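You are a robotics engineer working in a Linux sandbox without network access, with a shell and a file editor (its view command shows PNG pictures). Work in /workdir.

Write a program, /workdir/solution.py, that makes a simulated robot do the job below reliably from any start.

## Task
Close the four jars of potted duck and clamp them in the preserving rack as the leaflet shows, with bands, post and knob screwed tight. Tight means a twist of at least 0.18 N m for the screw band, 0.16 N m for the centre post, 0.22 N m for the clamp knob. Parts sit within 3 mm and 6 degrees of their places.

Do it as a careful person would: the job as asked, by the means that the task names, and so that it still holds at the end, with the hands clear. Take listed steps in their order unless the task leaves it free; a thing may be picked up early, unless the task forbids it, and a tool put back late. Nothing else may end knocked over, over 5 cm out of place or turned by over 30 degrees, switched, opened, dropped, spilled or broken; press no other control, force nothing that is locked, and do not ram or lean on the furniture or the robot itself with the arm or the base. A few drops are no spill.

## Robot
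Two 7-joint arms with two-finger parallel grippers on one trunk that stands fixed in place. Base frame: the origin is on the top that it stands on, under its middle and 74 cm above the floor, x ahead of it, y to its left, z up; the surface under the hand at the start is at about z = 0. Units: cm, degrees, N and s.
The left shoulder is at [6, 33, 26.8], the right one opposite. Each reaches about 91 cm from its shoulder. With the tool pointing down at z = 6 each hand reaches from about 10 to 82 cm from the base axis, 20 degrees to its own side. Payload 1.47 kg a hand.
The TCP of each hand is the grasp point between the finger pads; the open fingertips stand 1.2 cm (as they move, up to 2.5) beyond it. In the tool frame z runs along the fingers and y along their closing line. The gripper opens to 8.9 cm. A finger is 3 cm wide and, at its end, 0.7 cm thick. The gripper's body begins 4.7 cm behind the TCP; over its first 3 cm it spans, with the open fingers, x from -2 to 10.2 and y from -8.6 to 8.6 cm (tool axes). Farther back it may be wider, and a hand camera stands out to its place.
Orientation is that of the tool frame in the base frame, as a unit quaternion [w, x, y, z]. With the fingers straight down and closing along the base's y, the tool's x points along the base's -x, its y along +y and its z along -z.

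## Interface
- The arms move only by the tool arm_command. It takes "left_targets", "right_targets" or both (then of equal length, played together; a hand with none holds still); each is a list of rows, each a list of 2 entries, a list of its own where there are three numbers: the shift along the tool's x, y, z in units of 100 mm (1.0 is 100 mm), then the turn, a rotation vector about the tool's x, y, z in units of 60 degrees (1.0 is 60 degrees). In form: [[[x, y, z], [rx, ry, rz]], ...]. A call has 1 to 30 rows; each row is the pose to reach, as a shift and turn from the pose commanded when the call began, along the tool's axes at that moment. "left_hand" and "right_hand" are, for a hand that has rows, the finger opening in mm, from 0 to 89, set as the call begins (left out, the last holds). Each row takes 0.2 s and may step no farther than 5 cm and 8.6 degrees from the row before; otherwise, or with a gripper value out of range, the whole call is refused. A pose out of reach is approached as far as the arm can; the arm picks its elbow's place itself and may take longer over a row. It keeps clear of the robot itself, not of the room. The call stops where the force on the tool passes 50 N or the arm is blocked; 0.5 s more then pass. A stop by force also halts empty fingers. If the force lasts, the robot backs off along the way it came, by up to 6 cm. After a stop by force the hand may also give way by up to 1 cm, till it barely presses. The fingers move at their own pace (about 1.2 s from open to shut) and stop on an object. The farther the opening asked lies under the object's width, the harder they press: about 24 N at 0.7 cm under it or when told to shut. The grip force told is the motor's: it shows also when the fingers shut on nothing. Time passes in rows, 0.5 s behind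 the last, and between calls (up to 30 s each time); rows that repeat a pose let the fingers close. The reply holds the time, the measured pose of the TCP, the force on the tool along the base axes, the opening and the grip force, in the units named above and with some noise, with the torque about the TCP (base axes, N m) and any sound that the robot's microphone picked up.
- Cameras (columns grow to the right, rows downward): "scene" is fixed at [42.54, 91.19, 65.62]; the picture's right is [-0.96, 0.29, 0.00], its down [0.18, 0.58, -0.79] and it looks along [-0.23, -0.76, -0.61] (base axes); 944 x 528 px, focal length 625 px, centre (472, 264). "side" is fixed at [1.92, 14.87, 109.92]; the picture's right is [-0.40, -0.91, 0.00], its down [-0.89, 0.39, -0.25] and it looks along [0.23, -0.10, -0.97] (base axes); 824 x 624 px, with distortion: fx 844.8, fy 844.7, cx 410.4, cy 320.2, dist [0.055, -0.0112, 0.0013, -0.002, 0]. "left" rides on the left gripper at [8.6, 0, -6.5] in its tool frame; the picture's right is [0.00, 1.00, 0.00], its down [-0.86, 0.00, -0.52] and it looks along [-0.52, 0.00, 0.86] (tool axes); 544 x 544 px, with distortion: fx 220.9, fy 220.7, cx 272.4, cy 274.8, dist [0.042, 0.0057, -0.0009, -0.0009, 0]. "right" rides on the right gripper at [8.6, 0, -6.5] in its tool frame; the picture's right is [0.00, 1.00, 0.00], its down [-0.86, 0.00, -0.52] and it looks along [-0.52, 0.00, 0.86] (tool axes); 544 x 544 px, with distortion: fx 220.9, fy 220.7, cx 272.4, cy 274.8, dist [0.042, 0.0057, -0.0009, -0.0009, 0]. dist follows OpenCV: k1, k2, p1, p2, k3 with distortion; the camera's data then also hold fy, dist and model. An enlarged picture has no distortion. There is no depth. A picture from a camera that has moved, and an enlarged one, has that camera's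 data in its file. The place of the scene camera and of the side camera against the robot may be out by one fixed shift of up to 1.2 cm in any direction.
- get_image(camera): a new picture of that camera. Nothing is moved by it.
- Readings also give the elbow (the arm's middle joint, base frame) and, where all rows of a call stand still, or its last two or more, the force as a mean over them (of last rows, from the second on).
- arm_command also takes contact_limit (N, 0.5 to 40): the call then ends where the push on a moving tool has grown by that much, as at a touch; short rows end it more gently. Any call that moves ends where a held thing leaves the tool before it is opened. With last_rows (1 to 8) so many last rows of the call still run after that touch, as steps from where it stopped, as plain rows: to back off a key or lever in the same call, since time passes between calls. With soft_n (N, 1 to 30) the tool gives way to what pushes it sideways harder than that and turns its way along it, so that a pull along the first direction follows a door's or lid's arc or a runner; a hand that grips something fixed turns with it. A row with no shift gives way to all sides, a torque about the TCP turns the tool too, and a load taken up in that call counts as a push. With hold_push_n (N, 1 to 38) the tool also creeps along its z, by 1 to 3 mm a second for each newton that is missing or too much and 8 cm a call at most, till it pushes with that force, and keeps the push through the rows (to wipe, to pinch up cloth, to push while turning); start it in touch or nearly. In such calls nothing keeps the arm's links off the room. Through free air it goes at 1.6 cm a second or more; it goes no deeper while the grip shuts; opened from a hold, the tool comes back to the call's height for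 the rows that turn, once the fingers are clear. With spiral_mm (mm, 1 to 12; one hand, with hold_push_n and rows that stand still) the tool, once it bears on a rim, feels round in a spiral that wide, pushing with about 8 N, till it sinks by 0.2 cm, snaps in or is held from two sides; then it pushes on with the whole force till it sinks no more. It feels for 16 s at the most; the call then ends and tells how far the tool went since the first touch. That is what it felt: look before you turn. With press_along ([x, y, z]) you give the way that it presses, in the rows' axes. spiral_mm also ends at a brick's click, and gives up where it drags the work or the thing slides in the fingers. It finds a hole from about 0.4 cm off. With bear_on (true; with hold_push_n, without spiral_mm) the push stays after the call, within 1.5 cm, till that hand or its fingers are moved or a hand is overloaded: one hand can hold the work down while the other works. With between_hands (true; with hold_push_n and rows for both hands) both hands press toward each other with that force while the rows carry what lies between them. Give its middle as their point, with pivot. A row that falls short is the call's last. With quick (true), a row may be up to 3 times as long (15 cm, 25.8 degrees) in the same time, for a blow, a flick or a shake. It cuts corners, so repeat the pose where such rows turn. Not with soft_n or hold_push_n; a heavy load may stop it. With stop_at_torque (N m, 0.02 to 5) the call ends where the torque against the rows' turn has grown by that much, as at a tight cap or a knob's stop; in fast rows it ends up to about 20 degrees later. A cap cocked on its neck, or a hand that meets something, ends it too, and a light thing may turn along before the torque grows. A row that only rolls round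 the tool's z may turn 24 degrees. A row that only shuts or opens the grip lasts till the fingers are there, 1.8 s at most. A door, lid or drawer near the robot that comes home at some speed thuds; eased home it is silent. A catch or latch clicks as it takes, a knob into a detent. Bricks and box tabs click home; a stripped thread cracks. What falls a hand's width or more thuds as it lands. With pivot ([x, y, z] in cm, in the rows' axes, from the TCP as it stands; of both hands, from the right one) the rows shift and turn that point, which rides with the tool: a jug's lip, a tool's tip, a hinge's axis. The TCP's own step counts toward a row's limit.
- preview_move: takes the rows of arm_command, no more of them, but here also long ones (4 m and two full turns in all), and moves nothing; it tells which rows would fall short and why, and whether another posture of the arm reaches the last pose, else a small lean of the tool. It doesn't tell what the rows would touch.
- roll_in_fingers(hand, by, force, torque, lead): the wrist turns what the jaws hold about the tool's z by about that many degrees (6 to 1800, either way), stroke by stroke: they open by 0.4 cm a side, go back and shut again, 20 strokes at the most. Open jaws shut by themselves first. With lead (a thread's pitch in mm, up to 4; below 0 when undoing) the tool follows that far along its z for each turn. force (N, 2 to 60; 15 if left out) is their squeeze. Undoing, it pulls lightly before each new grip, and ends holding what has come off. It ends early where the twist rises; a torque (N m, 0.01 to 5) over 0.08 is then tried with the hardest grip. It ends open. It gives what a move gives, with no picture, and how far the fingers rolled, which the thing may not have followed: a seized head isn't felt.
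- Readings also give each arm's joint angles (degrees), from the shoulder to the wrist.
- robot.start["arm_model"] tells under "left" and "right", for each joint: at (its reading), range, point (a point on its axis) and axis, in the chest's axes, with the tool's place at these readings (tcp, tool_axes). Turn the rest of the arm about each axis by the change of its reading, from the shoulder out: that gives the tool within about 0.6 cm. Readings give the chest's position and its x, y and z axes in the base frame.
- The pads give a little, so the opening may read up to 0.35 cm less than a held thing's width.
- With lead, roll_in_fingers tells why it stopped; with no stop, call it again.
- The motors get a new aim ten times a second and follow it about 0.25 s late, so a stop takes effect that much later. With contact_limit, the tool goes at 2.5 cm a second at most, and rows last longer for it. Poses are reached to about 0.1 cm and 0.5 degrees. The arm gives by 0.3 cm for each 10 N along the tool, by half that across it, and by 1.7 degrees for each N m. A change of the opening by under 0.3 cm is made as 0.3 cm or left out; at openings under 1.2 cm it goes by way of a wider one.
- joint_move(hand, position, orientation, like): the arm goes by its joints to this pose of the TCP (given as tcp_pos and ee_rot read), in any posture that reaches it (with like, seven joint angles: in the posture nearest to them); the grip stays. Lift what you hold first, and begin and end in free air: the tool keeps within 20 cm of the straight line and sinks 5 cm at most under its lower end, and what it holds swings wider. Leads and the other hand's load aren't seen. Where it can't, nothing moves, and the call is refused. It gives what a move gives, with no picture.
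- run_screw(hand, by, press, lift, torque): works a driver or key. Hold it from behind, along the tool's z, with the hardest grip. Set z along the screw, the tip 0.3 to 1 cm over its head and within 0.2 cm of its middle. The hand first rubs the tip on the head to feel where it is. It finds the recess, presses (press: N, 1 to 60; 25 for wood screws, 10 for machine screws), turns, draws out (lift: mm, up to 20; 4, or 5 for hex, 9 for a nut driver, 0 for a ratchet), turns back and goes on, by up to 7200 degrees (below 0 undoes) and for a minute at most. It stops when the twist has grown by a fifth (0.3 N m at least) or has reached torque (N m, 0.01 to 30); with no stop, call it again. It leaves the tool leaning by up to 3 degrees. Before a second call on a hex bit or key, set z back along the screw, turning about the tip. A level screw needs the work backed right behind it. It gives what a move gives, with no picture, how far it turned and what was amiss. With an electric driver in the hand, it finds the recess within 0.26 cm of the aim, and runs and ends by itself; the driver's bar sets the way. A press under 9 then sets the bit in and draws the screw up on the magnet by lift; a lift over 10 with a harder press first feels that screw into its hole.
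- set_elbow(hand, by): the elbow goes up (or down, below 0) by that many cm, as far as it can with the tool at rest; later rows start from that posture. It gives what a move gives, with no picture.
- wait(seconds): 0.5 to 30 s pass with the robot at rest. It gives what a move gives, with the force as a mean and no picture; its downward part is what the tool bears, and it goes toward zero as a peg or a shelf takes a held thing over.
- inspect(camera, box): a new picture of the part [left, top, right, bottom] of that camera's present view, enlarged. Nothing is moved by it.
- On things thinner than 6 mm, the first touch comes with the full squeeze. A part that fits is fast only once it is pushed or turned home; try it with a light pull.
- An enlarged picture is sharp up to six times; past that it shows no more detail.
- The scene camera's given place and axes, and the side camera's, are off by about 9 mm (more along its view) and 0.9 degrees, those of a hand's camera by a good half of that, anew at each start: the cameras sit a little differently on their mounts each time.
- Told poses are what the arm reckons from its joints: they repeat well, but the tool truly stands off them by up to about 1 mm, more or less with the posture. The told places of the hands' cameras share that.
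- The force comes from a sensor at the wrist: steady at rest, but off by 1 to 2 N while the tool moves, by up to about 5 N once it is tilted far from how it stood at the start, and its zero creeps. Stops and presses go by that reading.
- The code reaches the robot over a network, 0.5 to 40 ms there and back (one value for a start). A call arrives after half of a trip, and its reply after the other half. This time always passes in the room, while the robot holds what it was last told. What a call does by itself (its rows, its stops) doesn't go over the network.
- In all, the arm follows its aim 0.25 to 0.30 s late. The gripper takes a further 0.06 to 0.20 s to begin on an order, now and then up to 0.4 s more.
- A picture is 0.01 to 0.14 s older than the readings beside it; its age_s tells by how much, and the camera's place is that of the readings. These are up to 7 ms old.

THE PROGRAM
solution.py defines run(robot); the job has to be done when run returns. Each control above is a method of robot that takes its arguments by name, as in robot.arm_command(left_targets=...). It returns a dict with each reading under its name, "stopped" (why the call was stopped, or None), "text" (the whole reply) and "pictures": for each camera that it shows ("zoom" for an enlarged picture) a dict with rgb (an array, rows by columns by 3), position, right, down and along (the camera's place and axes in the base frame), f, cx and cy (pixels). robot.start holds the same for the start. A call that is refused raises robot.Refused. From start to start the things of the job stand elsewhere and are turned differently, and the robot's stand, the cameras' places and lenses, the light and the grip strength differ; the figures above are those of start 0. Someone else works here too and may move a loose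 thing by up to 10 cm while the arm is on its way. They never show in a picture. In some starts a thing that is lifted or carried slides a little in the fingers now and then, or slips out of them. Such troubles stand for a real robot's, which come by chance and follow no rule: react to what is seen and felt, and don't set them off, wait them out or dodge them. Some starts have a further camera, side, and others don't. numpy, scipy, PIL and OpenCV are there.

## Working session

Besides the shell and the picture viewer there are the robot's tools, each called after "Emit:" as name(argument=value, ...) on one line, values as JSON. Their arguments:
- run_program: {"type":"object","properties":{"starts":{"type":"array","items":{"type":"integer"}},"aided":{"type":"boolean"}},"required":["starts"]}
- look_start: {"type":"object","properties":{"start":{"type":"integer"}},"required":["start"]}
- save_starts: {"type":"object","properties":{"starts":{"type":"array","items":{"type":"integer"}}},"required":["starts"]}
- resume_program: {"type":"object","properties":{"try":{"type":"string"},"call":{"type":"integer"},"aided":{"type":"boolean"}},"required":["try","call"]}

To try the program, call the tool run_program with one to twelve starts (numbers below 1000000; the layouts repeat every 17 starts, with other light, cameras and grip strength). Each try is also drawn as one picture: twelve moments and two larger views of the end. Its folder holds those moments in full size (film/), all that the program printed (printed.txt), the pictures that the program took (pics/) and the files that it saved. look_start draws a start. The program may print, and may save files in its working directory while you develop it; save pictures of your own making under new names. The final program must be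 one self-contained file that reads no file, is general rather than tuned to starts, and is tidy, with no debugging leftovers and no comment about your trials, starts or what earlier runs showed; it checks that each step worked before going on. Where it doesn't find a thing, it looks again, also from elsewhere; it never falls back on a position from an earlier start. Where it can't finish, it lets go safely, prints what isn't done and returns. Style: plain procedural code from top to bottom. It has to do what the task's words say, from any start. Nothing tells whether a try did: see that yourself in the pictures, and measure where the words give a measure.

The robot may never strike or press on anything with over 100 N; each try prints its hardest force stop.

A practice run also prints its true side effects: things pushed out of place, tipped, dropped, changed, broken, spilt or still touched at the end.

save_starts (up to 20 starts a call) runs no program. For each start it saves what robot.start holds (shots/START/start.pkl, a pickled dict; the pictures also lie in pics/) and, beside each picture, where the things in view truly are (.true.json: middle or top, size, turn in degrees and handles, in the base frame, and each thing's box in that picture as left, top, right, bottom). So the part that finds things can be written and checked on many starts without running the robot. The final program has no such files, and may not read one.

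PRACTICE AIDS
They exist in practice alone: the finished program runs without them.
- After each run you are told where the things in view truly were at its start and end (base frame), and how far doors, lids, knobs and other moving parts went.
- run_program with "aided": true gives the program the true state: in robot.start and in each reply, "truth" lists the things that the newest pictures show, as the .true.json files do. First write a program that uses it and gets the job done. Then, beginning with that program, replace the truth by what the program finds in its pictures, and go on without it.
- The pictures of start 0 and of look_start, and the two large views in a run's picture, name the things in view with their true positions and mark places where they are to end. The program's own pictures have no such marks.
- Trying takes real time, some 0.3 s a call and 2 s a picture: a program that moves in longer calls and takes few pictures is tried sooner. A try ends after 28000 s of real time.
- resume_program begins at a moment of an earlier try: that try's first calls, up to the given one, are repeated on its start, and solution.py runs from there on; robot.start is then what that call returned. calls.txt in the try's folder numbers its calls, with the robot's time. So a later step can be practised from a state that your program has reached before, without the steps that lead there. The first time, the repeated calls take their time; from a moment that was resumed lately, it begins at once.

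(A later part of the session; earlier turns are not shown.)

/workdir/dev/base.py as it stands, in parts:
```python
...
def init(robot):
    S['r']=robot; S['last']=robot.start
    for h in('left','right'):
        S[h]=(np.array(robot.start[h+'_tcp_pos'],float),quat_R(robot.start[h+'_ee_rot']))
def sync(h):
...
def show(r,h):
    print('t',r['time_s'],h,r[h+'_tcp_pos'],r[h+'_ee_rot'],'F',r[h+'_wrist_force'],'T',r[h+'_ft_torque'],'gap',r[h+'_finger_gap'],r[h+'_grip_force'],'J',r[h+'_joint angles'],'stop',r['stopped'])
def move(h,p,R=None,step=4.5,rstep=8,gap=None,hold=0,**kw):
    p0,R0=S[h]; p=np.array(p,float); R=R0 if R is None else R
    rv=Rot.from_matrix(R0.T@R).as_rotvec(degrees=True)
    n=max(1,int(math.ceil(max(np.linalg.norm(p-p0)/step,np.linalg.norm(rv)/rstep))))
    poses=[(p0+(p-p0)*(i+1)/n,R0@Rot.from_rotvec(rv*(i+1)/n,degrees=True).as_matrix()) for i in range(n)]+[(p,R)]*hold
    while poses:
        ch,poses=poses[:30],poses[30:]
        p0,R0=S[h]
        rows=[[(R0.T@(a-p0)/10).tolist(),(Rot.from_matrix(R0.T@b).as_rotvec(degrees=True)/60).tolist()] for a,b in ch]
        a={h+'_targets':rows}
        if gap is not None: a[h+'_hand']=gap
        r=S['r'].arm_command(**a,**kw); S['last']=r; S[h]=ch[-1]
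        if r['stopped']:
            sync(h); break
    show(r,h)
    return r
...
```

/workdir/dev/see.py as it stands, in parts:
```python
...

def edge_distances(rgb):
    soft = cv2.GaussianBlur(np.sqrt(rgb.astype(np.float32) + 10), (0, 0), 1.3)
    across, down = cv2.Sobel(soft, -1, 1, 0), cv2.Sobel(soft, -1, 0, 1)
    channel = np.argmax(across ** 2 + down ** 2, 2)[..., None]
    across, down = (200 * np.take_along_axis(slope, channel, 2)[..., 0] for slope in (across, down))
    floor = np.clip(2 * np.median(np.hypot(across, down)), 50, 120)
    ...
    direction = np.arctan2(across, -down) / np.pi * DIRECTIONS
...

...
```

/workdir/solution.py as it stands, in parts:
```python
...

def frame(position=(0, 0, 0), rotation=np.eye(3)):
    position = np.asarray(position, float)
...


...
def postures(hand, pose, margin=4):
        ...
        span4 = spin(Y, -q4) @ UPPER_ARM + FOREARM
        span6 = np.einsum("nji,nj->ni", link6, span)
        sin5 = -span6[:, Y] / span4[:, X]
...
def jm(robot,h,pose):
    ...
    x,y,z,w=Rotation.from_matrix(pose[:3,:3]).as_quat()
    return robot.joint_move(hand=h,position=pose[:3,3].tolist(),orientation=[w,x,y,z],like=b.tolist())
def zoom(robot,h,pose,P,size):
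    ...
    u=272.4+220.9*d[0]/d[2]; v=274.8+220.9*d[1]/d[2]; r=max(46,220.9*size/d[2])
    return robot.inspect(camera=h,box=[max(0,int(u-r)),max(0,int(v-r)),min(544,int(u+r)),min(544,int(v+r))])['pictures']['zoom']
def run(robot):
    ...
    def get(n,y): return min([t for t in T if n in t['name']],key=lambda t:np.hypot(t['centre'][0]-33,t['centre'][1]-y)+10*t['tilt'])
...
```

View /workdir/v/m1.png

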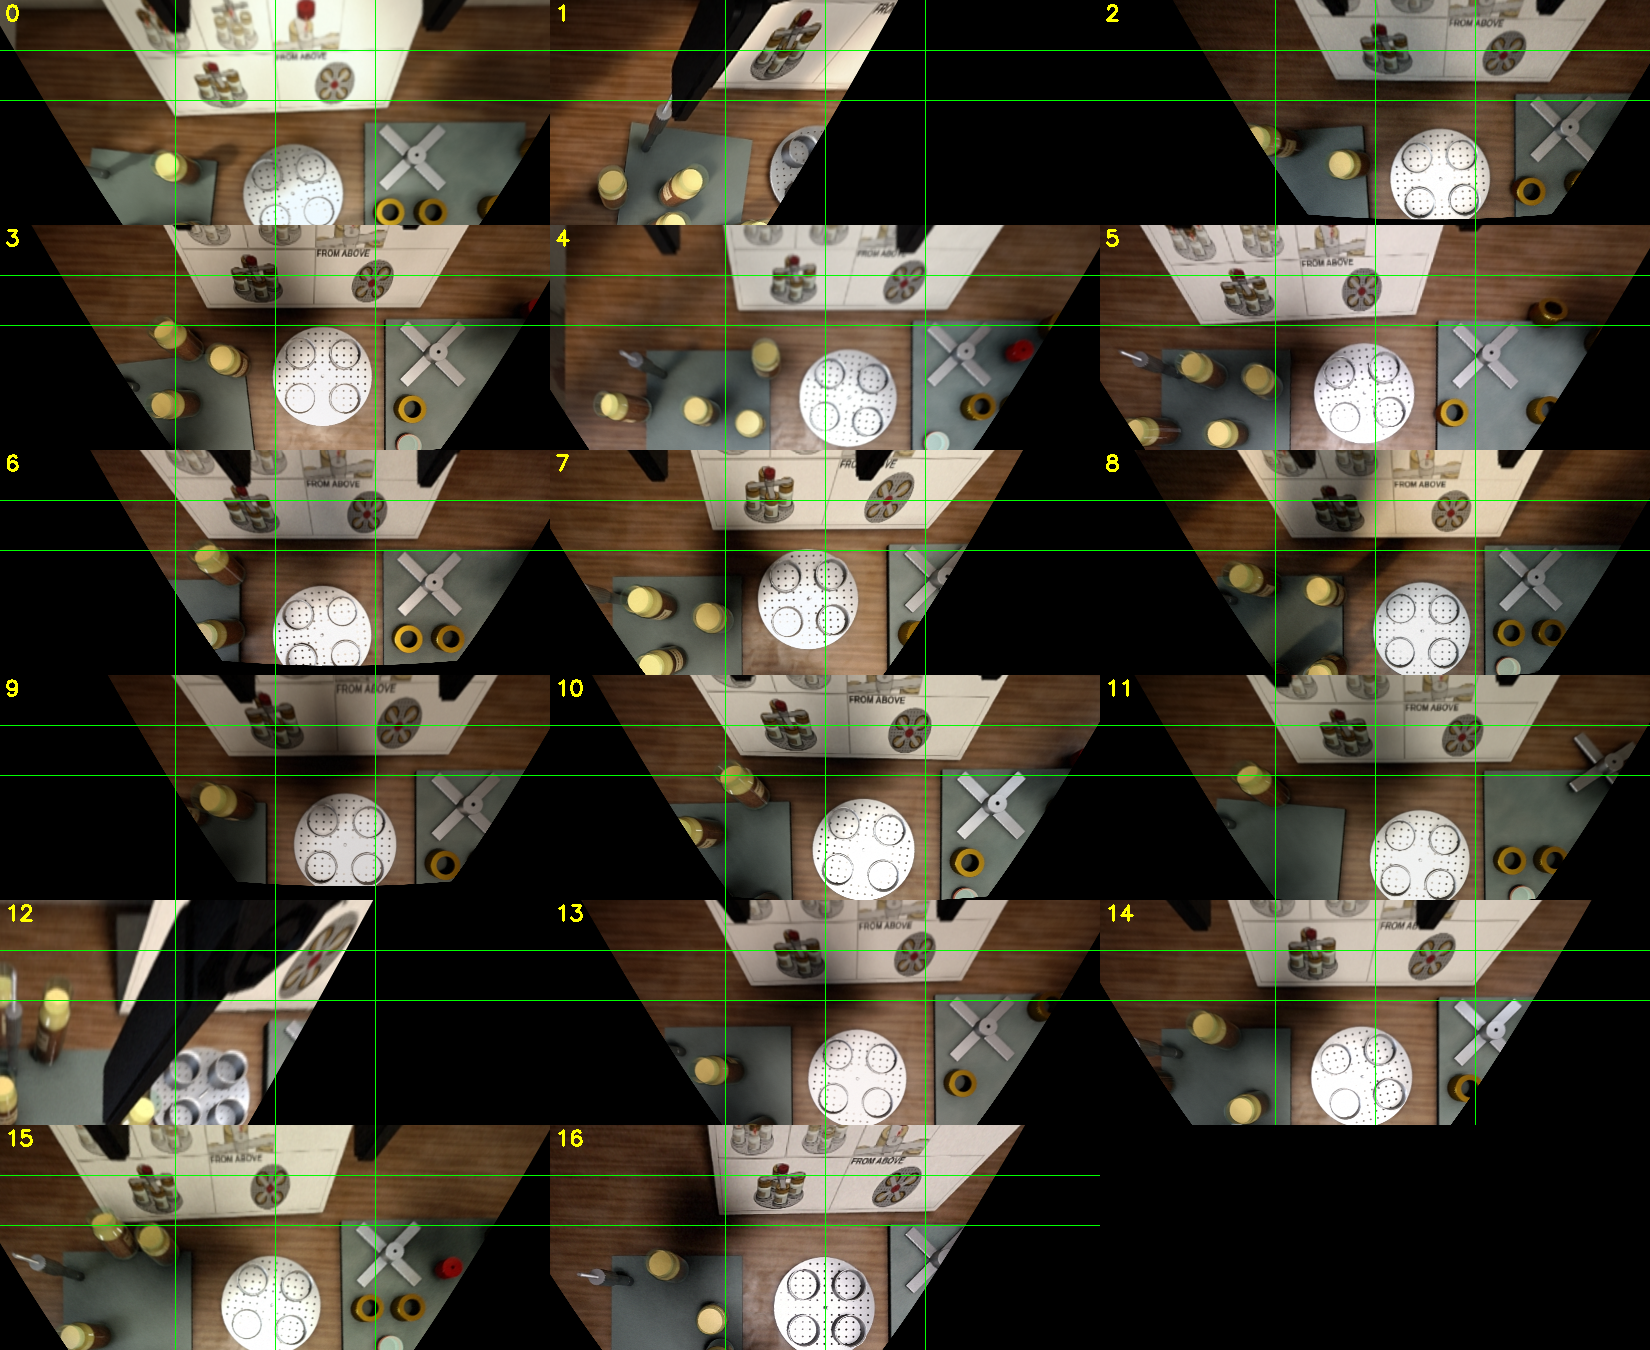

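```bash
cd /workdir && cat > dev/main.py <<'EOF'
"""Closes four jars of potted duck and clamps them in the preserving rack.

Lengths are in cm and angles in degrees. A pose is a 4 x 4 matrix; a part's own frame has its
origin in the middle of its underside and z along its axis.
"""
import cv2
import numpy as np
from numpy.linalg import inv, norm
from scipy.optimize import least_squares
from scipy.spatial.transform import Rotation

X, Y, Z = 0, 1, 2
OTHER = {"left": "right", "right": "left"}
SIDE = {"left": 1, "right": -1}

# The arms.
SHOULDER = {"left": np.array([6.0, 33.0, 26.8]), "right": np.array([6.0, -33.0, 26.8])}
JOINT_SIGN = {"left": np.array([-1, 1, -1, 1, -1, 1, -1]), "right": np.ones(7)}
JOINT_LOW = np.array([-171, -80, -171, 30, -171, -90, -170])
JOINT_HIGH = np.array([171, 114, 171, 177, 171, 174, 170])
UPPER_ARM = np.array([5.25, 0, 29.3])
FOREARM = np.array([-7.75, 0, 34.25])
WRIST = np.array([-7.6, 0, 24.7])
FLANGE = np.diag([-1.0, -1.0, 1.0])
HOVER = 22
BLOCKED = 100

# The rack.
PLATE = 0.66
RINGS = [(4.3, 4.3), (-4.3, 4.3), (-4.3, -4.3), (4.3, -4.3)]
HOLES = [(1.4 * i, 1.4 * j) for i in range(-6, 7) for j in range(-6, 7) if 1.2 < np.hypot(i, j) < 6.4]
CROSS_ARM = np.array([(0.3, 1.8), (4.88, 6.37), (6.37, 4.88), (1.8, 0.3)])
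CROSS_EDGES = [[(*start * flip, 0.33), (*end * flip, 0.33)] for start, end in zip(CROSS_ARM, CROSS_ARM[1:])
               for flip in ((1, 1), (1, -1), (-1, 1), (-1, -1))]

# How things look. circles: (x, y, radius, height); walls: (radius, low, high) of cylinders whose
# sides show; opaque: (x, y, inner radius, outer radius, low, high) of tubes that hide edges;
# face: (radius, height) of a ring on the top face, where the colour is taken.
LOOKS = {
    "rack": dict(
        circles=[(0, 0, 9.75, PLATE)] + [(x, y, r, 2.06) for x, y in RINGS for r in (2.86, 2.98)]
        + [(x, y, 0.17, PLATE) for x, y in HOLES],
        opaque=[(x, y, 2.69, 2.98, PLATE, 2) for x, y in RINGS], face=(9.3, PLATE)),
    "leaflet": dict(
        lines=[[(0, -21.4, 0.2), (0, 21.4, 0.2)]] + [[(0, y, 0.2), (6, y, 9)] for y in (-21.4, 0, 21.4)],
        face=(0, 0)),
    "cross": dict(
        circles=[(0, 0, 0.33, 1.8), (0, 0, 1.68, 1.75)], lines=CROSS_EDGES,
        opaque=[(0, 0, -1, 1.68, 0, 1.75)], face=(1.0, 1.8)),
    "knob": dict(
        circles=[(0, 0, 0.32, 2.1), (0, 0, 1.85, 2.1), (0, 0, 1.87, 0.7)],
        opaque=[(0, 0, -1, 1.85, 0.7, 2.1)], face=(1.1, 2.1)),
    "band": dict(
        circles=[(0, 0, 1.576, 2.1), (0, 0, 2.548, 2.04), (0, 0, 2.55, 0.08)], walls=[(2.545, 0, 2)],
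        opaque=[(0, 0, 1.58, 2.5, 1.8, 2.04), (0, 0, 2.25, 2.54, 0, 2)], face=(2.05, 2.1)),
    "jar": dict(
        circles=[(0, 0, 1.92, 6.2), (0, 0, 1.94, 7.2), (0, 0, 2.245, 7.2), (0, 0, 2.245, 5.8),
                 (0, 0, 2.45, 4.92), (0, 0, 2.6, 0.15)], walls=[(2.59, 0.3, 5.2)],
        opaque=[(0, 0, -1, 2.44, 0, 4.92), (0, 0, -1, 2.24, 4.92, 5.8), (0, 0, -1, 1.92, 5.8, 6.2)],
        face=(1.2, 6.2)),
    "lid": dict(
        circles=[(0, 0, 2.217, 1.25), (0, 0, 2.235, 0.8), (0, 0, 1.868, 0.8), (0, 0, 1.75, 0),
                 (0, 0, 2.25, 0.64)],
        opaque=[(0, 0, 1.8, 2.25, 0, 0.78)], face=(1.0, 1.3)),
    "post": dict(
        circles=[(0, 0, 1.21, 8), (0, 0, 0.2, 11), (0, 0, 0.29, 8), (0, 0, 1.245, 5.1), (0, 0, 0.91, 1.45),
                 (0, 0, 0.9, 0)], walls=[(0.9, 0, 5.1), (1.245, 5.1, 8), (0.29, 8, 11)],
        opaque=[(0, 0, -1, 0.9, 0, 5.1), (0, 0, -1, 1.22, 5.1, 8), (0, 0, -1, 0.29, 8, 10.9)], face=(0.8, 8)),
}

# How parts are handled. body: (radius, low, high) of the cylinders that they fill; width and tips: the
# width that is gripped and the fingertips' height on the part; entry and rest: how far over its final
# place a part first meets its seat, and how far over it it rests before it is screwed.
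PARTS = {
    "rack": dict(count=1, body=[(9.8, 0, 0.7), (9.1, 0, 2.1)]),
    "post": dict(count=1, body=[(1.25, 0, 8), (0.3, 8, 11)], width=2.5, tips=5.1, entry=1.45, rest=0.4),
    "jar": dict(count=4, body=[(2.6, 0, 7.2)], width=5.2, tips=3.5, entry=1.45, rest=0),
    "lid": dict(count=4, body=[(2.25, 0, 1.3)], width=4.5, tips=0.75, entry=0.65, rest=0),
    "band": dict(count=4, body=[(2.55, 0, 2.1)], width=5.1, tips=0.4, entry=1.85, rest=0.55),
    "cross": dict(count=1, body=[(8, 0, 0.5), (1.7, 0, 1.8)], width=3.4, tips=0.6, entry=2.9, rest=0),
    "knob": dict(count=1, body=[(1.9, 0, 2.1)], width=3.8, tips=0.6, entry=1.1, rest=0.7),
    "leaflet": dict(count=1, body=[]),
}
DIRECTIONS = 12

rig = {}
things = []


# ---------------------------------------------------------------- poses

def spin(axis, degrees):
    """Rotation matrices about a coordinate axis."""
    angle = np.radians(degrees)
    i, j = (axis + 1) % 3, (axis + 2) % 3
    matrix = np.zeros(np.shape(angle) + (3, 3))
    matrix[..., axis, axis] = 1
    matrix[..., i, i] = matrix[..., j, j] = np.cos(angle)
    matrix[..., j, i] = np.sin(angle)
    matrix[..., i, j] = -np.sin(angle)
    return matrix


def frame(position=(0, 0, 0), rotation=np.eye(3)):
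    position = np.asarray(position, float)
    pose = np.zeros(np.broadcast_shapes(position.shape[:-1], rotation.shape[:-2]) + (4, 4))
    pose[..., :3, :3], pose[..., :3, 3], pose[..., 3, 3] = rotation, position, 1
    return pose


def up(distance):
    return frame([0, 0, distance])


def turned(degrees, axis=Z):
    return frame(rotation=spin(axis, degrees))


def pointing(position, yaw, pitch=0):
    """A tool pose with the fingers down, the camera toward yaw and the fingers swung that way by pitch."""
    return frame(position, spin(Z, yaw) @ spin(X, 180) @ spin(Y, pitch))


def nudge(steps):
    """Poses from shifts and rotation vectors."""
    steps = np.asarray(steps, float)
    return frame(steps[..., :3], Rotation.from_rotvec(steps[..., 3:], degrees=True).as_matrix())


def carry(pose, points):
    return points @ np.swapaxes(pose[..., :3, :3], -1, -2) + pose[..., None, :3, 3]


def lean(pose):
    """The angle between a pose's z and the vertical."""
    return np.degrees(np.arccos(np.clip(pose[..., Z, Z], -1, 1)))


def bearing(origin, target):
    return np.degrees(np.arctan2(target[Y] - origin[Y], target[X] - origin[X]))


def upright(pose):
    return frame(pose[:3, 3], spin(Z, bearing((0, 0), pose[:3, X])))


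def top(thing):
    return carry(thing["pose"], np.array([[0, 0, LOOKS[thing["kind"]]["face"][1]]]))[0]


# ---------------------------------------------------------------- the arms' geometry

def forward(hand, joints):
    """The tool's pose and the balls (x, y, z, radius) that fill the arm, from its joint angles."""
    joints = np.asarray(joints) * JOINT_SIGN[hand]
    links = [spin(Z, joints[..., 0])]
    for k in range(1, 7):
        links.append(links[-1] @ spin(Y if k % 2 else Z, joints[..., k]))
    elbow = SHOULDER[hand] + links[2] @ UPPER_ARM
    wrist = elbow + links[3] @ FOREARM
    centres = [elbow, SHOULDER[hand] + links[2] @ [0, 0, 21], wrist, wrist + links[5] @ [-7.6, 0, 3]]
    centres += [elbow + links[3] @ [-7.75, 0, length] for length in (5, 12, 19, 26)]
    centres = np.stack(centres, -2)
    radii = np.broadcast_to([7, 6, 6, 4.8, 5, 5, 5, 5.5], centres.shape[:-1])
    return frame(wrist + links[5] @ WRIST, links[6] @ FLANGE), np.concatenate([centres, radii[..., None]], -1)


def postures(hand, pose):
    """All the joint angles, in steps of the last joint, that bring the tool to a pose."""
    q7 = np.tile(np.arange(-170, 170, 1.5), 4)
    wrist_branch, shoulder_branch = np.repeat([[1, 1, -1, -1], [1, -1, 1, -1]], len(q7) // 4, axis=1)
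    link6 = pose[:3, :3] @ FLANGE @ spin(Z, -q7)
    span = pose[:3, 3] - link6 @ WRIST - SHOULDER[hand]
    upper, fore = norm(UPPER_ARM), norm(FOREARM)
    straight = np.arccos(UPPER_ARM @ FOREARM / (upper * fore))
    with np.errstate(invalid="ignore"):
        q4 = np.degrees(straight + np.arccos(((span ** 2).sum(1) - upper ** 2 - fore ** 2) / (2 * upper * fore)))
        span4 = spin(Y, -q4) @ UPPER_ARM + FOREARM
        span6 = np.einsum("nji,nj->ni", link6, span)
        sin5 = -span6[:, Y] / span4[:, X]
        cos5 = wrist_branch * np.sqrt(1 - sin5 ** 2)
    q5 = np.degrees(np.arctan2(sin5, cos5))
    q6 = np.degrees(np.arctan2(span4[:, X] * cos5, span4[:, Z]) - np.arctan2(span6[:, X], span6[:, Z]))
    q6 = (q6 + 180) % 360 - 180
    link3 = link6 @ spin(Y, -q6) @ spin(Z, -q5) @ spin(Y, -q4)
    q2 = shoulder_branch * np.degrees(np.arccos(np.clip(link3[:, Z, Z], -1, 1)))
    q1 = np.degrees(np.arctan2(shoulder_branch * link3[:, Y, Z], shoulder_branch * link3[:, X, Z]))
    q3 = np.degrees(np.arctan2(shoulder_branch * link3[:, Z, Y], -shoulder_branch * link3[:, Z, X]))
    joints = np.stack([q1, q2, q3, q4, q5, q6, q7], 1) * JOINT_SIGN[hand]
    return joints[((joints > JOINT_LOW) & (joints < JOINT_HIGH)).all(1)]


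def finger_length(gap):
    """How far the fingertips stand beyond the TCP at an opening."""
    return np.sqrt(5.5 ** 2 - (gap / 2 - 0.9) ** 2) - 3.0


def gripper(gap):
    """The balls that fill the gripper, in the tool's frame."""
    half, tip = gap / 2, finger_length(gap)
    finger = [(x, half + 0.35, tip - 0.4, 0.4) for x in (-1.1, 0, 1.1)]
    finger += [(x, half + out, tip - back, out) for x in (-0.85, 0.85) for out, back in ((0.55, 1.6), (0.7, 3))]
    finger += [(0, half + 1.4, tip - 4.3, 1.1), (0, half + 2.2, -3.8, 1.2), (0, half + 3, -5.6, 1.4),
               (0, 4.6, -7.5, 1.7), (0, 2.5, -6.6, 2.2), (0, 1.5, -9.5, 3.1), (-3.6, 0.8, -9.2, 1.7)]
    body = [(0, 0, -6.6, 2.2), (0, 0, -13, 3.9), (0, 0, -17, 4.2), (8.6, 0, -6.7, 1.8), (6, 0, -8.5, 1.2)]
    return np.array(finger + [(x, -y, z, r) for x, y, z, r in finger] + body)


def placed(poses, balls):
    """Balls carried to each of the poses."""
    centres = carry(poses, balls[:, :3])
    return np.concatenate([centres, np.broadcast_to(balls[:, 3:], centres.shape[:-1] + (1,))], -1)


# ---------------------------------------------------------------- keeping clear

def obstacles(hand, skip=(), other_joints=None):
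    """What an arm must keep clear of, as poses and sizes (half x, half y, radius, low, high, rounding)."""
    blocks = [(frame(), (200, 200, 0, -9, 0, 0)), (frame([78, 0, 0]), (10, 200, 0, 0, 200, 0)),
              (frame(), (0, 0, 2.2, 0, 150, 0)), (frame(), (0, 0, 5, 0, 10, 0)),
              (frame([-2.5, 0, 0]), (10.5, 3, 0, 9.5, 14, 0))]
    for shoulder in SHOULDER.values():
        base = frame([*shoulder[:2], 0])
        blocks += [(base, (0, 0, 6.4, 0, 2, 0)), (base, (0, 0, 5, 0, 20, 0)), (base, (0, 0, 7.5, 20, 34, 0))]
    for thing in things:
        if thing["kind"] == "leaflet":
            blocks.append((thing["pose"] @ turned(34, Y) @ frame([5, 0, 0]), (5, 21.5, 0, 0, 31, 0)))
        elif not any(thing is skipped for skipped in skip):
            blocks += [(thing["pose"], (0, 0, *body, 0)) for body in PARTS[thing["kind"]]["body"]]
    other_tool, other_arm = forward(OTHER[hand], rig["parked"][OTHER[hand]] if other_joints is None else other_joints)
    for ball in np.concatenate([other_arm, placed(other_tool, gripper(5.2))]):
        blocks.append((frame(ball[:3]), (0, 0, 0, 0, 0, ball[3])))
    return inv(np.array([pose for pose, _ in blocks])), np.array([size for _, size in blocks], float)


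def crowding(balls, around, margin):
    """A cost for each set of balls that grows as they come within the margin of obstacles."""
    frames, sizes = around
    sets = len(balls)
    balls = balls.reshape(-1, 4)
    local, sizes = carry(frames, balls[:, :3]), sizes[:, None]
    flat = norm(np.maximum(np.abs(local[..., :2]) - sizes[..., :2], 0), axis=-1) - sizes[..., 2]
    tall = np.maximum(sizes[..., 3] - local[..., Z], local[..., Z] - sizes[..., 4])
    room = np.hypot(np.maximum(flat, 0), np.maximum(tall, 0)) - sizes[..., 5] - balls[:, 3]
    room = room.reshape(len(frames), sets, -1).min(2)
    return 4 * (np.clip(1 - room / margin, 0, 2) ** 2).max(0) + (np.clip(1 - room / margin, 0, 2) ** 2).sum(0) \
        + BLOCKED * (room.min(0) < -0.1)


def strain(hand, joints, around):
    """A cost for each posture: low with the elbow up, the joints off their limits and the arm in the clear."""
    poses, balls = forward(hand, joints)
    slack = np.minimum(joints - JOINT_LOW, JOINT_HIGH - joints)
    aside = joints[:, 0] * JOINT_SIGN[hand][0] - bearing(SHOULDER[hand], poses[0, :3, 3])
    return (0.015 * (np.abs(joints[:, 2]) + np.abs(joints[:, 4]) + np.abs(aside)) + 3 * (joints[:, 5] < 10)
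            + 3 * (np.clip(1 - slack / 18, 0, 1) ** 2).sum(1) + crowding(balls, around, 5))


def hovering(pose):
    return up(max(HOVER - pose[Z, 3], 0)) @ pose


def best_way(hand, ways, gap, around, bias=0, roll=0, limit=BLOCKED):
    """Chooses among ways, each a list of tool poses from a hover inward.

    Returns the cost, the index of the way and the joint angles along it. With roll, the last joint has
    to be able to turn that far clockwise.
    """
    ways = np.asarray(ways)
    costs = bias + crowding(placed(ways, gripper(gap)), around, 2)
    best = (limit, None, None)
    for index in np.argsort(costs):
        if costs[index] >= best[0]:
            break
        inner, outer = postures(hand, ways[index, -1]), postures(hand, ways[index, 0])
        inner = inner[np.abs(inner[:, 6] + JOINT_SIGN[hand][6] * roll) < JOINT_HIGH[6] - 10 * (roll > 0)]
        if len(inner) and len(outer):
            apart = norm(inner[:, None] - outer, axis=2)
            outer = outer[apart.argmin(1)]
            total = costs[index] + strain(hand, inner, around) + 0.5 * strain(hand, outer, around) \
                + BLOCKED * (apart.min(1) > 90)
            k = total.argmin()
            if total[k] < best[0]:
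                best = (total[k], index, (outer[k], inner[k]))
    return best


def route(hand, target):
    """The postures to pass on the way to a target posture."""
    start = np.array(rig["now"][hand + "_joint angles"])
    around = obstacles(hand, other_joints=rig["now"][OTHER[hand] + "_joint angles"])
    balls = gripper(rig["now"][hand + "_finger_gap"])
    if rig["held"][hand]:
        part, grip = rig["held"][hand]
        load = [(0, 0, height, radius) for radius, low, high in PARTS[part["kind"]]["body"] for height in (low, high)]
        balls = np.concatenate([balls, placed(inv(grip), np.array(load))])
    halfway = forward(hand, (start + target) / 2)[0]
    middle = forward(hand, np.array([start, target]))[0][:, :3, 3].mean(0)
    routes = [[start, target]]
    for x, z in ((middle[X], middle[Z] + 3), (middle[X] + 8, middle[Z] + 3), (36, 30), (30, 38)):
        options = postures(hand, frame([x, middle[Y], z], halfway[:3, :3]))
        if len(options):
            routes.append([start, options[norm(options - (start + target) / 2, axis=1).argmin()], target])
    costs = []
    for stops in routes:
        poses, arm = forward(hand, np.linspace(stops[:-1], stops[1:], 13))
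        tips = poses[..., :3, 3]
        bulge = norm(tips - np.linspace(tips[0], tips[-1], 13), axis=-1).max()
        costs.append(len(stops) + 20 * (bulge > 17) + crowding(arm[None], around, 4)[0]
                     + crowding(placed(poses, balls)[None], around, 4)[0])
    return routes[int(np.argmin(costs))][1:]


# ---------------------------------------------------------------- moving

def order(control, **arguments):
    """Calls one of the robot's moving controls and returns why it stopped, if it did."""
    rig["now"] = getattr(rig["robot"], control)(**arguments)
    return rig["now"]["stopped"]


def tool(hand):
    w, x, y, z = rig["now"][hand + "_ee_rot"]
    return frame(rig["now"][hand + "_tcp_pos"], Rotation.from_quat([x, y, z, w]).as_matrix())


def steer(hand, steps, **options):
    """Moves the tool through steps, each a shift and a rotation vector from its present aim."""
    rows = [[(step[:3] / 10).tolist(), (step[3:] / 60).tolist()] for step in np.asarray(steps, float)]
    return order("arm_command", **{hand + "_targets": rows}, **options)


def as_step(pose):
    return np.r_[pose[:3, 3], Rotation.from_matrix(pose[:3, :3]).as_rotvec(degrees=True)]


def glide(hand, goal, pace=3.5, **options):
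    """Moves the tool to a pose in a straight line."""
    step = as_step(inv(tool(hand)) @ goal)
    count = int(min(max(norm(step[:3]) / pace, norm(step[3:]) / 7), 29)) + 1
    return steer(hand, np.linspace(0, 1, count + 1)[1:, None] * step, **options)


def set_gap(hand, gap):
    """Drives the fingers to an opening and returns the one that they reach."""
    steer(hand, np.zeros((1, 6)), **{hand + "_hand": round(10 * gap, 1)})
    return rig["now"][hand + "_finger_gap"]


def rise(hand):
    if tool(hand)[Z, 3] < HOVER - 2:
        glide(hand, hovering(tool(hand)))


def travel(hand, joints):
    """Takes an arm through free air to a posture; tells whether it got there."""
    rise(hand)
    if np.abs(joints - rig["now"][hand + "_joint angles"]).max() < 2:
        return True
    for stop in route(hand, joints):
        pose = forward(hand, stop)[0]
        x, y, z, w = Rotation.from_matrix(pose[:3, :3]).as_quat().tolist()
        try:
            order("joint_move", hand=hand, position=pose[:3, 3].tolist(), orientation=[w, x, y, z], like=stop.tolist())
        except rig["robot"].Refused:
            continue
    return norm(as_step(inv(tool(hand)) @ pose)) < 3


def park(hand):
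    return travel(hand, rig["parked"][hand])


def bring(hand, joints):
    """Parks the other arm and takes this one to a posture."""
    park(OTHER[hand])
    return travel(hand, joints)


def rest_posture(hand, pose):
    options = postures(hand, pose)
    return options[strain(hand, options, (inv(frame())[None], np.zeros((1, 6)))).argmin()]


# ---------------------------------------------------------------- pictures

def camera_pose(shot):
    return frame(shot["position"], np.stack([shot["right"], shot["down"], shot["along"]], 1))


def edge_distances(rgb):
    """For each direction of an edge, how far each pixel is from an edge that runs that way."""
    soft = cv2.GaussianBlur(np.sqrt(rgb.astype(np.float32) + 10), (0, 0), 1.3)
    across, down = cv2.Sobel(soft, -1, 1, 0), cv2.Sobel(soft, -1, 0, 1)
    channel = np.argmax(across ** 2 + down ** 2, 2)[..., None]
    across, down = (200 * np.take_along_axis(slope, channel, 2)[..., 0] for slope in (across, down))
    floor = np.clip(2 * np.median(np.hypot(across, down)), 50, 120)
    edges = cv2.Canny(across.astype(np.int16), down.astype(np.int16), floor, 2 * floor, L2gradient=True) > 0
    direction = np.arctan2(across, -down) / np.pi * DIRECTIONS
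    distances = np.zeros((DIRECTIONS,) + edges.shape, np.float16)
    for k in range(DIRECTIONS):
        alike = np.abs((direction - k + DIRECTIONS / 2) % DIRECTIONS - DIRECTIONS / 2) < 1.1
        distances[k] = np.minimum(cv2.distanceTransform((~(edges & alike)).astype(np.uint8), cv2.DIST_L2, 5), 250)
    return distances


def as_view(hand, shot):
    told = camera_pose(shot)
    return dict(pose=told @ rig["mount"][hand], tool=told @ inv(rig["lens"][hand]), rgb=shot["rgb"], f=shot["f"],
                centre=np.array([shot["cx"], shot["cy"]]), distances=edge_distances(shot["rgb"]))


def enlarged(hand, box):
    return rig["robot"].inspect(camera=hand, box=[int(edge) for edge in box])["pictures"]["zoom"]


def wide_view(hand):
    """One sharp picture of all that a hand's camera sees beyond the fingers, joined from six."""
    focal, centre, rgb = 640, 820, np.zeros((1060, 1640, 3), np.uint8)
    for left in (0, 177, 354):
        for upper in (0, 160):
            shot = enlarged(hand, (left, upper, left + 190, upper + 190))
            scale = focal / shot["f"]
            shift = centre - scale * np.array([shot["cx"], shot["cy"]]) + (scale - 1) / 2
            cv2.warpAffine(shot["rgb"], np.c_[scale * np.eye(2), shift], rgb.shape[1::-1], rgb,
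                           borderMode=cv2.BORDER_TRANSPARENT)
    return as_view(hand, dict(shot, rgb=rgb, f=focal, cx=centre, cy=centre))


def close_view(hand, kind, pose, margin=1.5):
    """An enlarged picture of the place where a thing is thought to be."""
    camera = rig["robot"].start["pictures"][hand]
    corners = [(x * (radius + margin), y * (radius + margin), height) for radius, low, high in PARTS[kind]["body"]
               for height in (low, high) for x, y in ((1, 0), (-1, 0), (0, 1), (0, -1))]
    seen = carry(inv(tool(hand) @ rig["lens"][hand] @ rig["mount"][hand]) @ pose, np.array(corners))
    rays = seen[:, :2] / np.maximum(seen[:, 2:], 1)
    at = rays * (1 + 0.045 * np.minimum((rays ** 2).sum(1, keepdims=True), 2)) * camera["f"] + (camera["cx"], camera["cy"])
    size = camera["rgb"].shape[0]
    half = np.clip(np.ptp(at, axis=0).max() / 2, 46, size / 2)
    middle = np.clip((at.min(0) + at.max(0)) / 2, half, size - half)
    return as_view(hand, enlarged(hand, np.r_[middle - half, middle + half]))


def pixels(view, poses, points):
    seen = carry((inv(view["pose"]) @ poses).astype(np.float32), points.astype(np.float32))
    return seen[..., :2] / np.maximum(seen[..., 2:], 0.1) * np.float32(view["f"]) + view["centre"].astype(np.float32)


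def outline(looks, eye):
    """Points and tangents of the edges that show to an eye in the thing's frame."""
    points, tangents = [], []
    for x, y, radius, height in looks.get("circles", []):
        angles = np.linspace(0, 2 * np.pi, int(min(4 + 16 * radius, 44)), endpoint=False) + 0.7 * height
        points.append(np.stack([x + radius * np.cos(angles), y + radius * np.sin(angles), 0 * angles + height], 1))
        tangents.append(np.stack([-np.sin(angles), np.cos(angles), 0 * angles], 1))
    lines = list(looks.get("lines", []))
    for radius, low, high in looks.get("walls", []):
        if norm(eye[:2]) > 1.5 * radius:
            for angle in np.arctan2(eye[Y], eye[X]) + np.array([-1, 1]) * np.arccos(radius / norm(eye[:2])):
                lines.append([(radius * np.cos(angle), radius * np.sin(angle), height) for height in (low, high)])
    for start, end in np.array(lines):
        points.append(np.linspace(start, end, int(min(3 + 2.5 * norm(end - start), 42)))[1:-1])
        tangents.append(np.tile((end - start) / norm(end - start), (len(points[-1]), 1)))
    points, tangents = np.concatenate(points), np.concatenate(tangents)
    rays, shown = eye - points + 1e-6, np.ones(len(points), bool)
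    for x, y, inner, outer, low, high in looks.get("opaque", []):
        reach = (np.linspace(low + 0.02, high - 0.02, 24)[:, None] - points[:, Z]) / rays[:, Z]
        radius = norm(points[:, :2] + reach[..., None] * rays[:, :2] - (x, y), axis=2)
        shown &= ~((reach > 0) & (reach < 1) & (radius > inner + 0.03) & (radius < outer - 0.03)).any(0)
    return points[shown], tangents[shown]


def support(view, poses, edges, slack):
    """For each pose, the share of an outline that lies on edges of the picture, within slack pixels."""
    points, tangents = edges
    at = pixels(view, poses, points)
    run = pixels(view, poses, points + 0.05 * tangents) - at
    direction = np.rint(np.arctan2(run[..., 1], run[..., 0]) / np.pi * DIRECTIONS).astype(int) % DIRECTIONS
    height, width = view["rgb"].shape[:2]
    column, row = np.clip(at[..., 0], 0, width - 1).astype(int), np.clip(at[..., 1], 0, height - 1).astype(int)
    inside = (column > 0) & (column < width - 1) & (row > 0) & (row < height - 1)
    return (inside / (1 + (view["distances"][direction, row, column].astype(np.float32) / slack) ** 2)).mean(-1)


def fit(view, kind, pose, spread, tries=3, rounds=28):
    """The pose near a guess at which a thing's outline suits the picture best, and how well it does.

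    spread tells how uncertain the guess is, as shifts of its top face and turns about it.
    """
    spread = np.maximum(spread, 1e-4)
    pivot = up(LOOKS[kind]["face"][1])
    scale = view["f"] / max((inv(view["pose"]) @ pose @ pivot)[Z, 3], 5)
    random = np.random.default_rng(0)
    results = []
    for attempt in range(tries):
        mean, cover, found = np.zeros(6), np.diag(spread ** 2), pose
        if attempt % 3 == 1:
            cover[3:5, 3:5] *= 0.01
        coarse = max(spread[X] * scale * (0.2 if attempt % 3 == 2 else 0.5), 2)
        for k, slack in enumerate(np.geomspace(coarse, 1.5, rounds)):
            if k % 7 == 0:
                edges = outline(LOOKS[kind], (inv(found) @ view["pose"])[:3, 3])
            steps = random.multivariate_normal(mean, cover, 240, check_valid="ignore")
            scores = support(view, pose @ pivot @ nudge(steps) @ inv(pivot), edges, slack)
            scores -= 0.005 * ((steps / spread) ** 2).sum(1)
            best = steps[np.argsort(-scores)[:30]]
            cover = 0.3 * cover + 0.7 * (best - mean).T @ (best - mean) / len(best)
            mean = best.mean(0)
            found = pose @ pivot @ nudge(mean) @ inv(pivot)
        results.append((float(support(view, found, edges, 2)) - 0.005 * ((mean / spread) ** 2).sum(), attempt, found))
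    score, _, found = max(results)
    return found, score


def colour_suits(view, kind, poses):
    """Whether the top face at each pose has the colour of that kind of thing."""
    radius, height = LOOKS[kind]["face"]
    ring = carry(turned(np.arange(0, 360, 45)), np.array([[radius, 0, height]]))[:, 0]
    at = pixels(view, poses, np.r_[ring, [[0, 0, height]]])
    at = np.clip(at, 0, np.array(view["rgb"].shape[1::-1]) - 1).astype(int)
    samples = view["rgb"][at[..., 1], at[..., 0]] + 1.0
    red, green, blue = np.moveaxis(np.median(samples[..., :-1, :], -2), -1, 0)
    middle = samples[..., -1, :].sum(-1) / (red + green + blue)
    grey = (green > 0.8 * red) & (green < 1.2 * red) & (blue > 0.75 * green)
    return {"jar": (green > 0.75 * red) & (blue < 0.86 * green) & (blue > 0.25 * green),
            "lid": (green > 0.9 * red) & (blue > 0.76 * green) & (green > 80),
            "band": (blue < 0.45 * green) | ((red > 235) & (middle < 0.8)),
            "knob": (green < 0.5 * red) | ((red > 200) & (green < 0.85 * red) & (blue > 0.85 * green)),
            "post": grey, "cross": grey}.get(kind, red > 0)


def doubt(kind, shift, tilt):
    return [shift, shift, shift, tilt, tilt, 3 * (kind in ("rack", "cross", "leaflet"))]


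def candidates(view, kind):
    """Poses at which a thing of a kind may be standing in a wide view, each with its score."""
    looks = LOOKS[kind]
    height = looks["face"][1]
    keyed = kind in ("rack", "cross")
    level = 0 if kind in ("rack", "leaflet") else 0.45
    xs, ys = np.arange(42 if kind == "leaflet" else -9, 62, 0.35), np.arange(-52, 84, 0.35)
    spots = np.stack(np.meshgrid(xs, ys, level, indexing="ij"), -1)[:, :, 0]
    at = pixels(view, up(height), spots)
    inside = ((at > 5) & (at < np.array(view["rgb"].shape[1::-1]) - 5)).all(2)
    rims = dict(circles=[circle for circle in looks["circles"] if circle[:2] == (0, 0)]) if keyed else looks
    edges = [each[::2] for each in outline(rims, np.array([0, 0, 50.0]))]
    slack = 0.25 * view["f"] / (view["pose"][Z, 3] - height)
    scores = np.zeros(inside.shape, np.float32)
    scores[inside] = np.concatenate([support(view, poses, edges, slack) * colour_suits(view, kind, poses)
                                     for poses in np.array_split(frame(spots[inside]), 30)])
    peaks = (scores == cv2.dilate(scores, np.ones((9, 9)))) & (scores > 0.35)
    found = []
    for spot in spots[peaks][np.argsort(-scores[peaks])[:PARTS[kind]["count"] + (8 if level else 0)]]:
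        poses = frame(spot, spin(Z, np.arange(-45, 45, 3.0) if keyed else np.zeros(1)))
        pose = poses[support(view, poses, outline(looks, view["pose"][:3, 3] - spot), slack).argmax()]
        found.append(fit(view, kind, pose, doubt(kind, 0.6, 12 if level else 1), rounds=21))
    return sorted(found, key=lambda each: -each[1])


# ---------------------------------------------------------------- finding things

def known(kind, fitted=False):
    return [thing for thing in things if thing["kind"] == kind and thing["fitted"] == fitted]


def forget(thing):
    things[:] = [each for each in things if each is not thing]


def covers(view, thing, point):
    """Whether a point lies, in a view, in front of or behind a thing."""
    ray = point - view["pose"][:3, 3]
    for radius, low, high in PARTS[thing["kind"]]["body"][-1:] if thing["kind"] == "cross" else PARTS[thing["kind"]]["body"]:
        axis = carry(thing["pose"], np.linspace([0, 0, low], [0, 0, high], 6)) - view["pose"][:3, 3]
        if norm(np.cross(axis, ray / norm(ray)), axis=1).min() < radius + 0.3:
            return True
    return False


def look_around(hand, kinds):
    """Enters the things of these kinds that a hand's camera sees from where it is."""
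    wide = wide_view(hand)
    for kind in kinds:
        for pose, score in candidates(wide, kind):
            thing = dict(kind=kind, pose=pose, score=score, fitted=False, trouble=0)
            same = [each for each in things if each["kind"] == kind and norm(top(each) - top(thing)) < 3]
            hidden = any(covers(wide, each, top(thing)) for each in things
                         if each["kind"] not in (kind, "rack") and each["score"] > score - 0.1)
            if score < 0.45 or hidden or any(each["fitted"] or each["score"] > 0.7 for each in same):
                continue
            if kind != "leaflet":
                view = close_view(hand, kind, pose)
                thing["pose"], thing["score"] = fit(view, kind, pose, doubt(kind, 0.4, 1 if kind == "rack" else 10), 6)
                if not colour_suits(view, kind, thing["pose"]) or abs(thing["pose"][Z, 3] - 0.5) > 2:
                    continue
            if thing["score"] > max([0.45] + [each["score"] for each in same]):
                for each in same:
                    forget(each)
                things.append(thing)
        spare = PARTS[kind]["count"] - len(known(kind, fitted=True))
        for thing in sorted(known(kind), key=lambda each: -each["score"])[spare:]:
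            forget(thing)


def lookouts():
    """Tool poses that overlook the table: first from above, then from lower down and aslant."""
    high = [(hand, pointing([23, y, 44], 0, 14)) for hand, y in (("left", 16), ("left", 58), ("right", 2), ("right", -20))]
    low = [(hand, pointing([x, y, 32], yaw * SIDE[hand], 5))
           for hand, x, y, yaw in (("left", 38, 30, 60), ("left", 32, 60, -40), ("right", 40, -18, 50), ("right", 22, -6, -20))]
    return high + low


def missing(kinds):
    return [kind for kind in kinds if len(known(kind)) + len(known(kind, fitted=True)) < PARTS[kind]["count"]]


def survey(kinds):
    """Looks from one place after another till all the things of these kinds are known."""
    for hand, pose in lookouts():
        if not missing(kinds):
            return
        if bring(hand, rest_posture(hand, pose)):
            look_around(hand, kinds)


def calibrate(hand, rack):
    """Finds how a hand's camera truly sits on its mount, from views of the rack all round the tool's axis."""
    around = obstacles(hand)
    heading = bearing(SHOULDER[hand], rack["pose"][:3, 3])
    for pitch in (0, 20, 40):
        aim = pointing(rack["pose"][:3, 3], heading, pitch)
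        poses = [aim @ turned(roll) @ frame([-aside, 0, -distance])
                 for roll, aside, distance in ((-135, 0, 17), (-45, 0, 22), (45, 0, 17), (135, 0, 22), (80, 6, 20))]
        plans = [best_way(hand, [[pose]], 8.9, around) for pose in poses]
        if all(cost < 15 for cost, _, _ in plans):
            break
    cameras, sights = [], []
    for _, _, joints in plans:
        if joints and bring(hand, joints[0]):
            view = close_view(hand, "rack", rack["pose"])
            pose, score = fit(view, "rack", rack["pose"], [0.7, 0.7, 0.7, 1.5, 1.5, 2], rounds=35)
            if score > 0.55:
                cameras.append(view["pose"] @ inv(rig["mount"][hand]))
                sights.append(inv(view["pose"]) @ pose)
    if len(sights) < 4:
        return False
    corners = np.array([(x, y, PLATE) for x in (-7, 7) for y in (-7, 7)])

    def errors(step):
        points = carry(np.array(cameras) @ nudge(step) @ np.array(sights), corners)
        return np.r_[(points - points.mean(0)).ravel(), (points[..., Z] - PLATE).ravel(), 0.04 * step]

    solution = least_squares(errors, np.zeros(6), loss="soft_l1", f_scale=0.05)
    if np.abs(solution.fun).max() > 0.25:
        return False
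    rig["mount"][hand] = nudge(solution.x)
    rack["pose"] = upright(cameras[0] @ rig["mount"][hand] @ sights[0])
    rack["pose"][Z, 3] = 0
    return True


def take_stock():
    """Calibrates both hand cameras on the rack and finds all the parts."""
    for hand in SIDE:
        for _ in range(3):
            survey(["rack"])
            if missing(["rack"]):
                raise RuntimeError("the rack is not to be seen")
            if calibrate(hand, known("rack")[0]):
                break
            forget(known("rack")[0])
        else:
            raise RuntimeError(f"the {hand} camera could not be calibrated")
    for hand, pose in lookouts()[:4]:
        if bring(hand, rest_posture(hand, pose)):
            look_around(hand, [kind for kind in LOOKS if kind != "rack"])
    survey(list(LOOKS))


def begin(robot):
    things.clear()
    rig.update(robot=robot, now=robot.start, held=dict.fromkeys(SIDE), mount=dict.fromkeys(SIDE, frame()))
    rig["lens"] = {hand: inv(tool(hand)) @ camera_pose(robot.start["pictures"][hand]) for hand in SIDE}
    rig["parked"] = {hand: rest_posture(hand, pointing([27, 61 * side, 38], 55 * side)) for hand, side in SIDE.items()}
EOF
cat > dev/trace.py <<'EOF'


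# ================= development tracing =================
import pickle, time, traceback
np.set_printoptions(precision=2, suppress=True, linewidth=200)
_t = dict(n=0)
def _log(*a): print('[%4.0f]' % rig['now']['time_s'], *a, flush=True)
def _pose(p): return '%s lean %.1f' % (p[:3, 3], lean(p))
def _draw(view, kind, pose, name):
    im = (255 * (view['rgb'][:, :, ::-1] / 255.) ** 0.8).astype(np.uint8).copy()
    for u in pixels(view, pose, outline(LOOKS[kind], (inv(pose) @ view['pose'])[:3, 3])[0]):
        cv2.circle(im, (int(u[0]), int(u[1])), 1, (255, 0, 255), -1)
    cv2.imwrite(name + '.jpg', im, [1, 85])
def _things():
    for t in things: _log('   thing', t['kind'], 'fitted' if t['fitted'] else '', (t['pose'] @ up(PARTS[t['kind']]['body'][-1][2] / 2 if PARTS[t['kind']]['body'] else 0))[:3, 3], 'lean %.0f score %.2f' % (lean(t['pose']), t['score']))
_order = order
def order(control, **a):
    try: s = _order(control, **a)
    except Exception as e:
        _log('REFUSED', control, {k: np.round(v, 1).tolist() if k in ('position', 'like') else v for k, v in a.items() if 'targets' not in k}, str(e)[:200]); raise
    n = rig['now']; h = a.get('hand') or ('left' if 'left_targets' in a else 'right')
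    skip = ('time_s', 'left_', 'right_', 'chest')
    ex = ' | '.join(l for l in n['text'].split('\n') if l and not l.startswith(skip) and 'allow a turn' not in l)
    q = np.array(n[h + '_joint angles'])
    d = ' DIFF %.0f' % np.abs(q - a['like']).max() if 'like' in a and np.abs(q - a['like']).max() > 15 else ''
    _log(control[:5], h[0], {k: v for k, v in a.items() if k not in ('hand', 'position', 'orientation', 'like') and 'targets' not in k} or '', n[h + '_tcp_pos'], 'q', q.round().astype(int).tolist(), 'gap', n[h + '_finger_gap'], 'F', n[h + '_wrist_force'], 'Tz', n[h + '_ft_torque'][2], d, 'STOP ' + s if s else '', ex[:250])
    return s
_fit = fit
def fit(view, kind, pose, spread, *a, **k):
    p, s = _fit(view, kind, pose, spread, *a, **k)
    if view['rgb'].shape[1] < 1000:
        _t['n'] += 1; d = inv(pose) @ p
        _log('  fit#%d' % _t['n'], kind, _pose(p), 'score %.2f' % s, 'delta', as_step(d)); _draw(view, kind, p, 'fit%03d_%s' % (_t['n'], kind))
    return p, s
_calibrate = calibrate
def calibrate(hand, rack):
    ok = _calibrate(hand, rack); _log('MOUNT', hand, ok, as_step(rig['mount'][hand]).round(4).tolist()); return ok
EOF
cat dev/main.py dev/trace.py > solution.py; cat >> solution.py <<'EOF'
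def run(robot):
    begin(robot)
    import sys
    try: take_stock()
    except Exception: traceback.print_exc(file=sys.stdout)
    _things(); pickle.dump(things,open('things.pkl','wb'))
    print('\n'*60)
EOF
cat > /tmp/a.py <<'EOF'
import sys,pickle,types,time; sys.path[:0]=['dev']
from main import *
r=types.SimpleNamespace(start=pickle.load(open('shots/0/start.pkl','rb')))
begin(r); print(rig['parked'],rig['lens']['left'].round(3))
for h,p in lookouts(): print(h,rest_posture(h,p).round())
t=time.time(); print(route('left',rig['parked']['left']),time.time()-t)
for s in range(17):
    st=pickle.load(open(f'shots/{s}/start.pkl','rb')); print(s,st['left_tcp_pos'],st['left_ee_rot'],st['right_tcp_pos'],st['right_ee_rot'],st['pictures']['left']['f'],st['pictures']['right']['f'],st['left_finger_gap'])
EOF
python /tmp/a.py
```

```text
{'left': array([-52.72003637, -23.79335088,  -0.30905553, 115.09081625,
        -0.12471658,  88.70223001,   2.        ]), 'right': array([-51.14452809, -23.80318924,  -1.49634444, 115.08997154,
        -0.60401552,  88.70607438,   2.5       ])} [[-2.00e-03 -8.56e-01 -5.17e-01  8.58e+00]
 [ 1.00e+00 -2.00e-03 -1.00e-03 -1.30e-02]
 [-0.00e+00 -5.17e-01  8.56e-01 -6.46e+00]
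 [ 0.00e+00  0.00e+00  0.00e+00  1.00e+00]]
left [ 46. -48.   5. 123.  -7.  96.  48.]
left [-54. -36.  -7. 116.   8.  93. -60.]
right [ 65. -18.   6. 103. -11.  91.  70.]
right [ 38. -54.   5. 125.  -5.  98.  40.]
left [  5. -33.   3. 132.  -3.  79.  68.]
left [-47. -20.  -2. 122.   4.  78. -90.]
right [ 26. -22.   1. 124.  -5.  77.  78.]
right [ 60. -36.   1. 134.  -3.  78.  42.]
[array([-52.72003637, -23.79335088,  -0.30905553, 115.09081625,
        -0.12471658,  88.70223001,   2.        ])] 0.02199101448059082
0 [36.21, 14.93, 31.98] [0.0, -0.001, 1.0, 0.0] [43.88, -14.69, 27.87] [0.0, 0.0, 1.0, 0.0] 220.9 220.9 8.88
1 [26.94, 67.07, 25.48] [0.0, 0.001, 1.0, -0.001] [38.61, -6.43, 31.79] [-0.001, 0.001, 1.0, 0.001] 220.9 220.9 8.89
2 [45.38, 9.27, 25.54] [0.001, -0.001, 1.0, 0.0] [37.68, -26.79, 29.29] [0.0, -0.001, 1.0, 0.001] 220.9 220.9 8.88
3 [44.23, 13.71, 28.53] [0.0, -0.001, 1.0, 0.0] [41.87, -19.76, 28.49] [0.003, -0.001, 1.0, 0.001] 220.9 220.9 8.89
4 [35.99, 29.09, 34.74] [0.002, 0.001, 1.0, -0.001] [37.46, -11.41, 33.8] [0.0, -0.001, 1.0, 0.0] 220.9 220.9 8.87
5 [36.74, 28.12, 34.78] [0.001, 0.0, 1.0, 0.0] [44.29, -13.5, 26.89] [0.0, 0.0, 1.0, 0.0] 220.9 220.9 8.89
6 [45.73, 7.22, 24.36] [0.0, 0.0, 1.0, -0.001] [39.41, -24.39, 27.9] [0.0, 0.0, 1.0, 0.0] 220.9 220.9 8.87
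7 [42.62, 32.19, 24.48] [0.001, -0.001, 1.0, 0.0] [38.88, -4.75, 27.95] [0.0, 0.0, 1.0, 0.0] 220.9 220.9 8.88
8 [44.16, 13.78, 27.71] [-0.001, -0.001, 1.0, 0.0] [43.74, -22.06, 34.07] [-0.001, 0.0, 1.0, 0.0] 220.9 220.9 8.88
9 [45.82, 6.23, 21.7] [0.0, 0.0, 1.0, 0.0] [35.69, -29.57, 34.68] [0.0, 0.001, 1.0, 0.001] 220.9 220.9 8.89
10 [44.31, 13.22, 27.04] [0.0, 0.0, 1.0, 0.0] [42.3, -18.79, 27.73] [0.001, 0.0, 1.0, 0.0] 220.9 220.9 8.89
11 [44.11, 13.99, 27.71] [0.001, 0.0, 1.0, 0.0] [40.59, -22.24, 29.68] [0.001, 0.0, 1.0, 0.0] 220.9 220.9 8.87
12 [6.82, 73.02, 25.2] [0.0, 0.0, 1.0, 0.0] [38.58, 6.57, 34.12] [-0.001, 0.001, 1.0, -0.001] 220.9 220.9 8.89
13 [43.68, 15.3, 26.88] [0.0, -0.001, 1.0, 0.0] [43.86, -25.92, 32.96] [-0.001, 0.0, 1.0, 0.0] 220.9 220.9 8.88
14 [42.59, 30.83, 26.5] [0.0, 0.0, 1.0, 0.0] [37.75, -10.34, 32.13] [0.0, 0.0, 1.0, 0.0] 220.9 220.9 8.88
15 [37.53, 27.09, 31.82] [0.0, 0.0, 1.0, -0.001] [38.82, -4.83, 32.66] [0.0, -0.001, 1.0, 0.0] 220.9 220.9 8.89
16 [44.68, 36.75, 30.31] [0.0, -0.001, 1.0, -0.001] [38.64, -6.37, 28.27] [0.0, 0.0, 1.0, 0.0] 220.9 220.9 8.89
```

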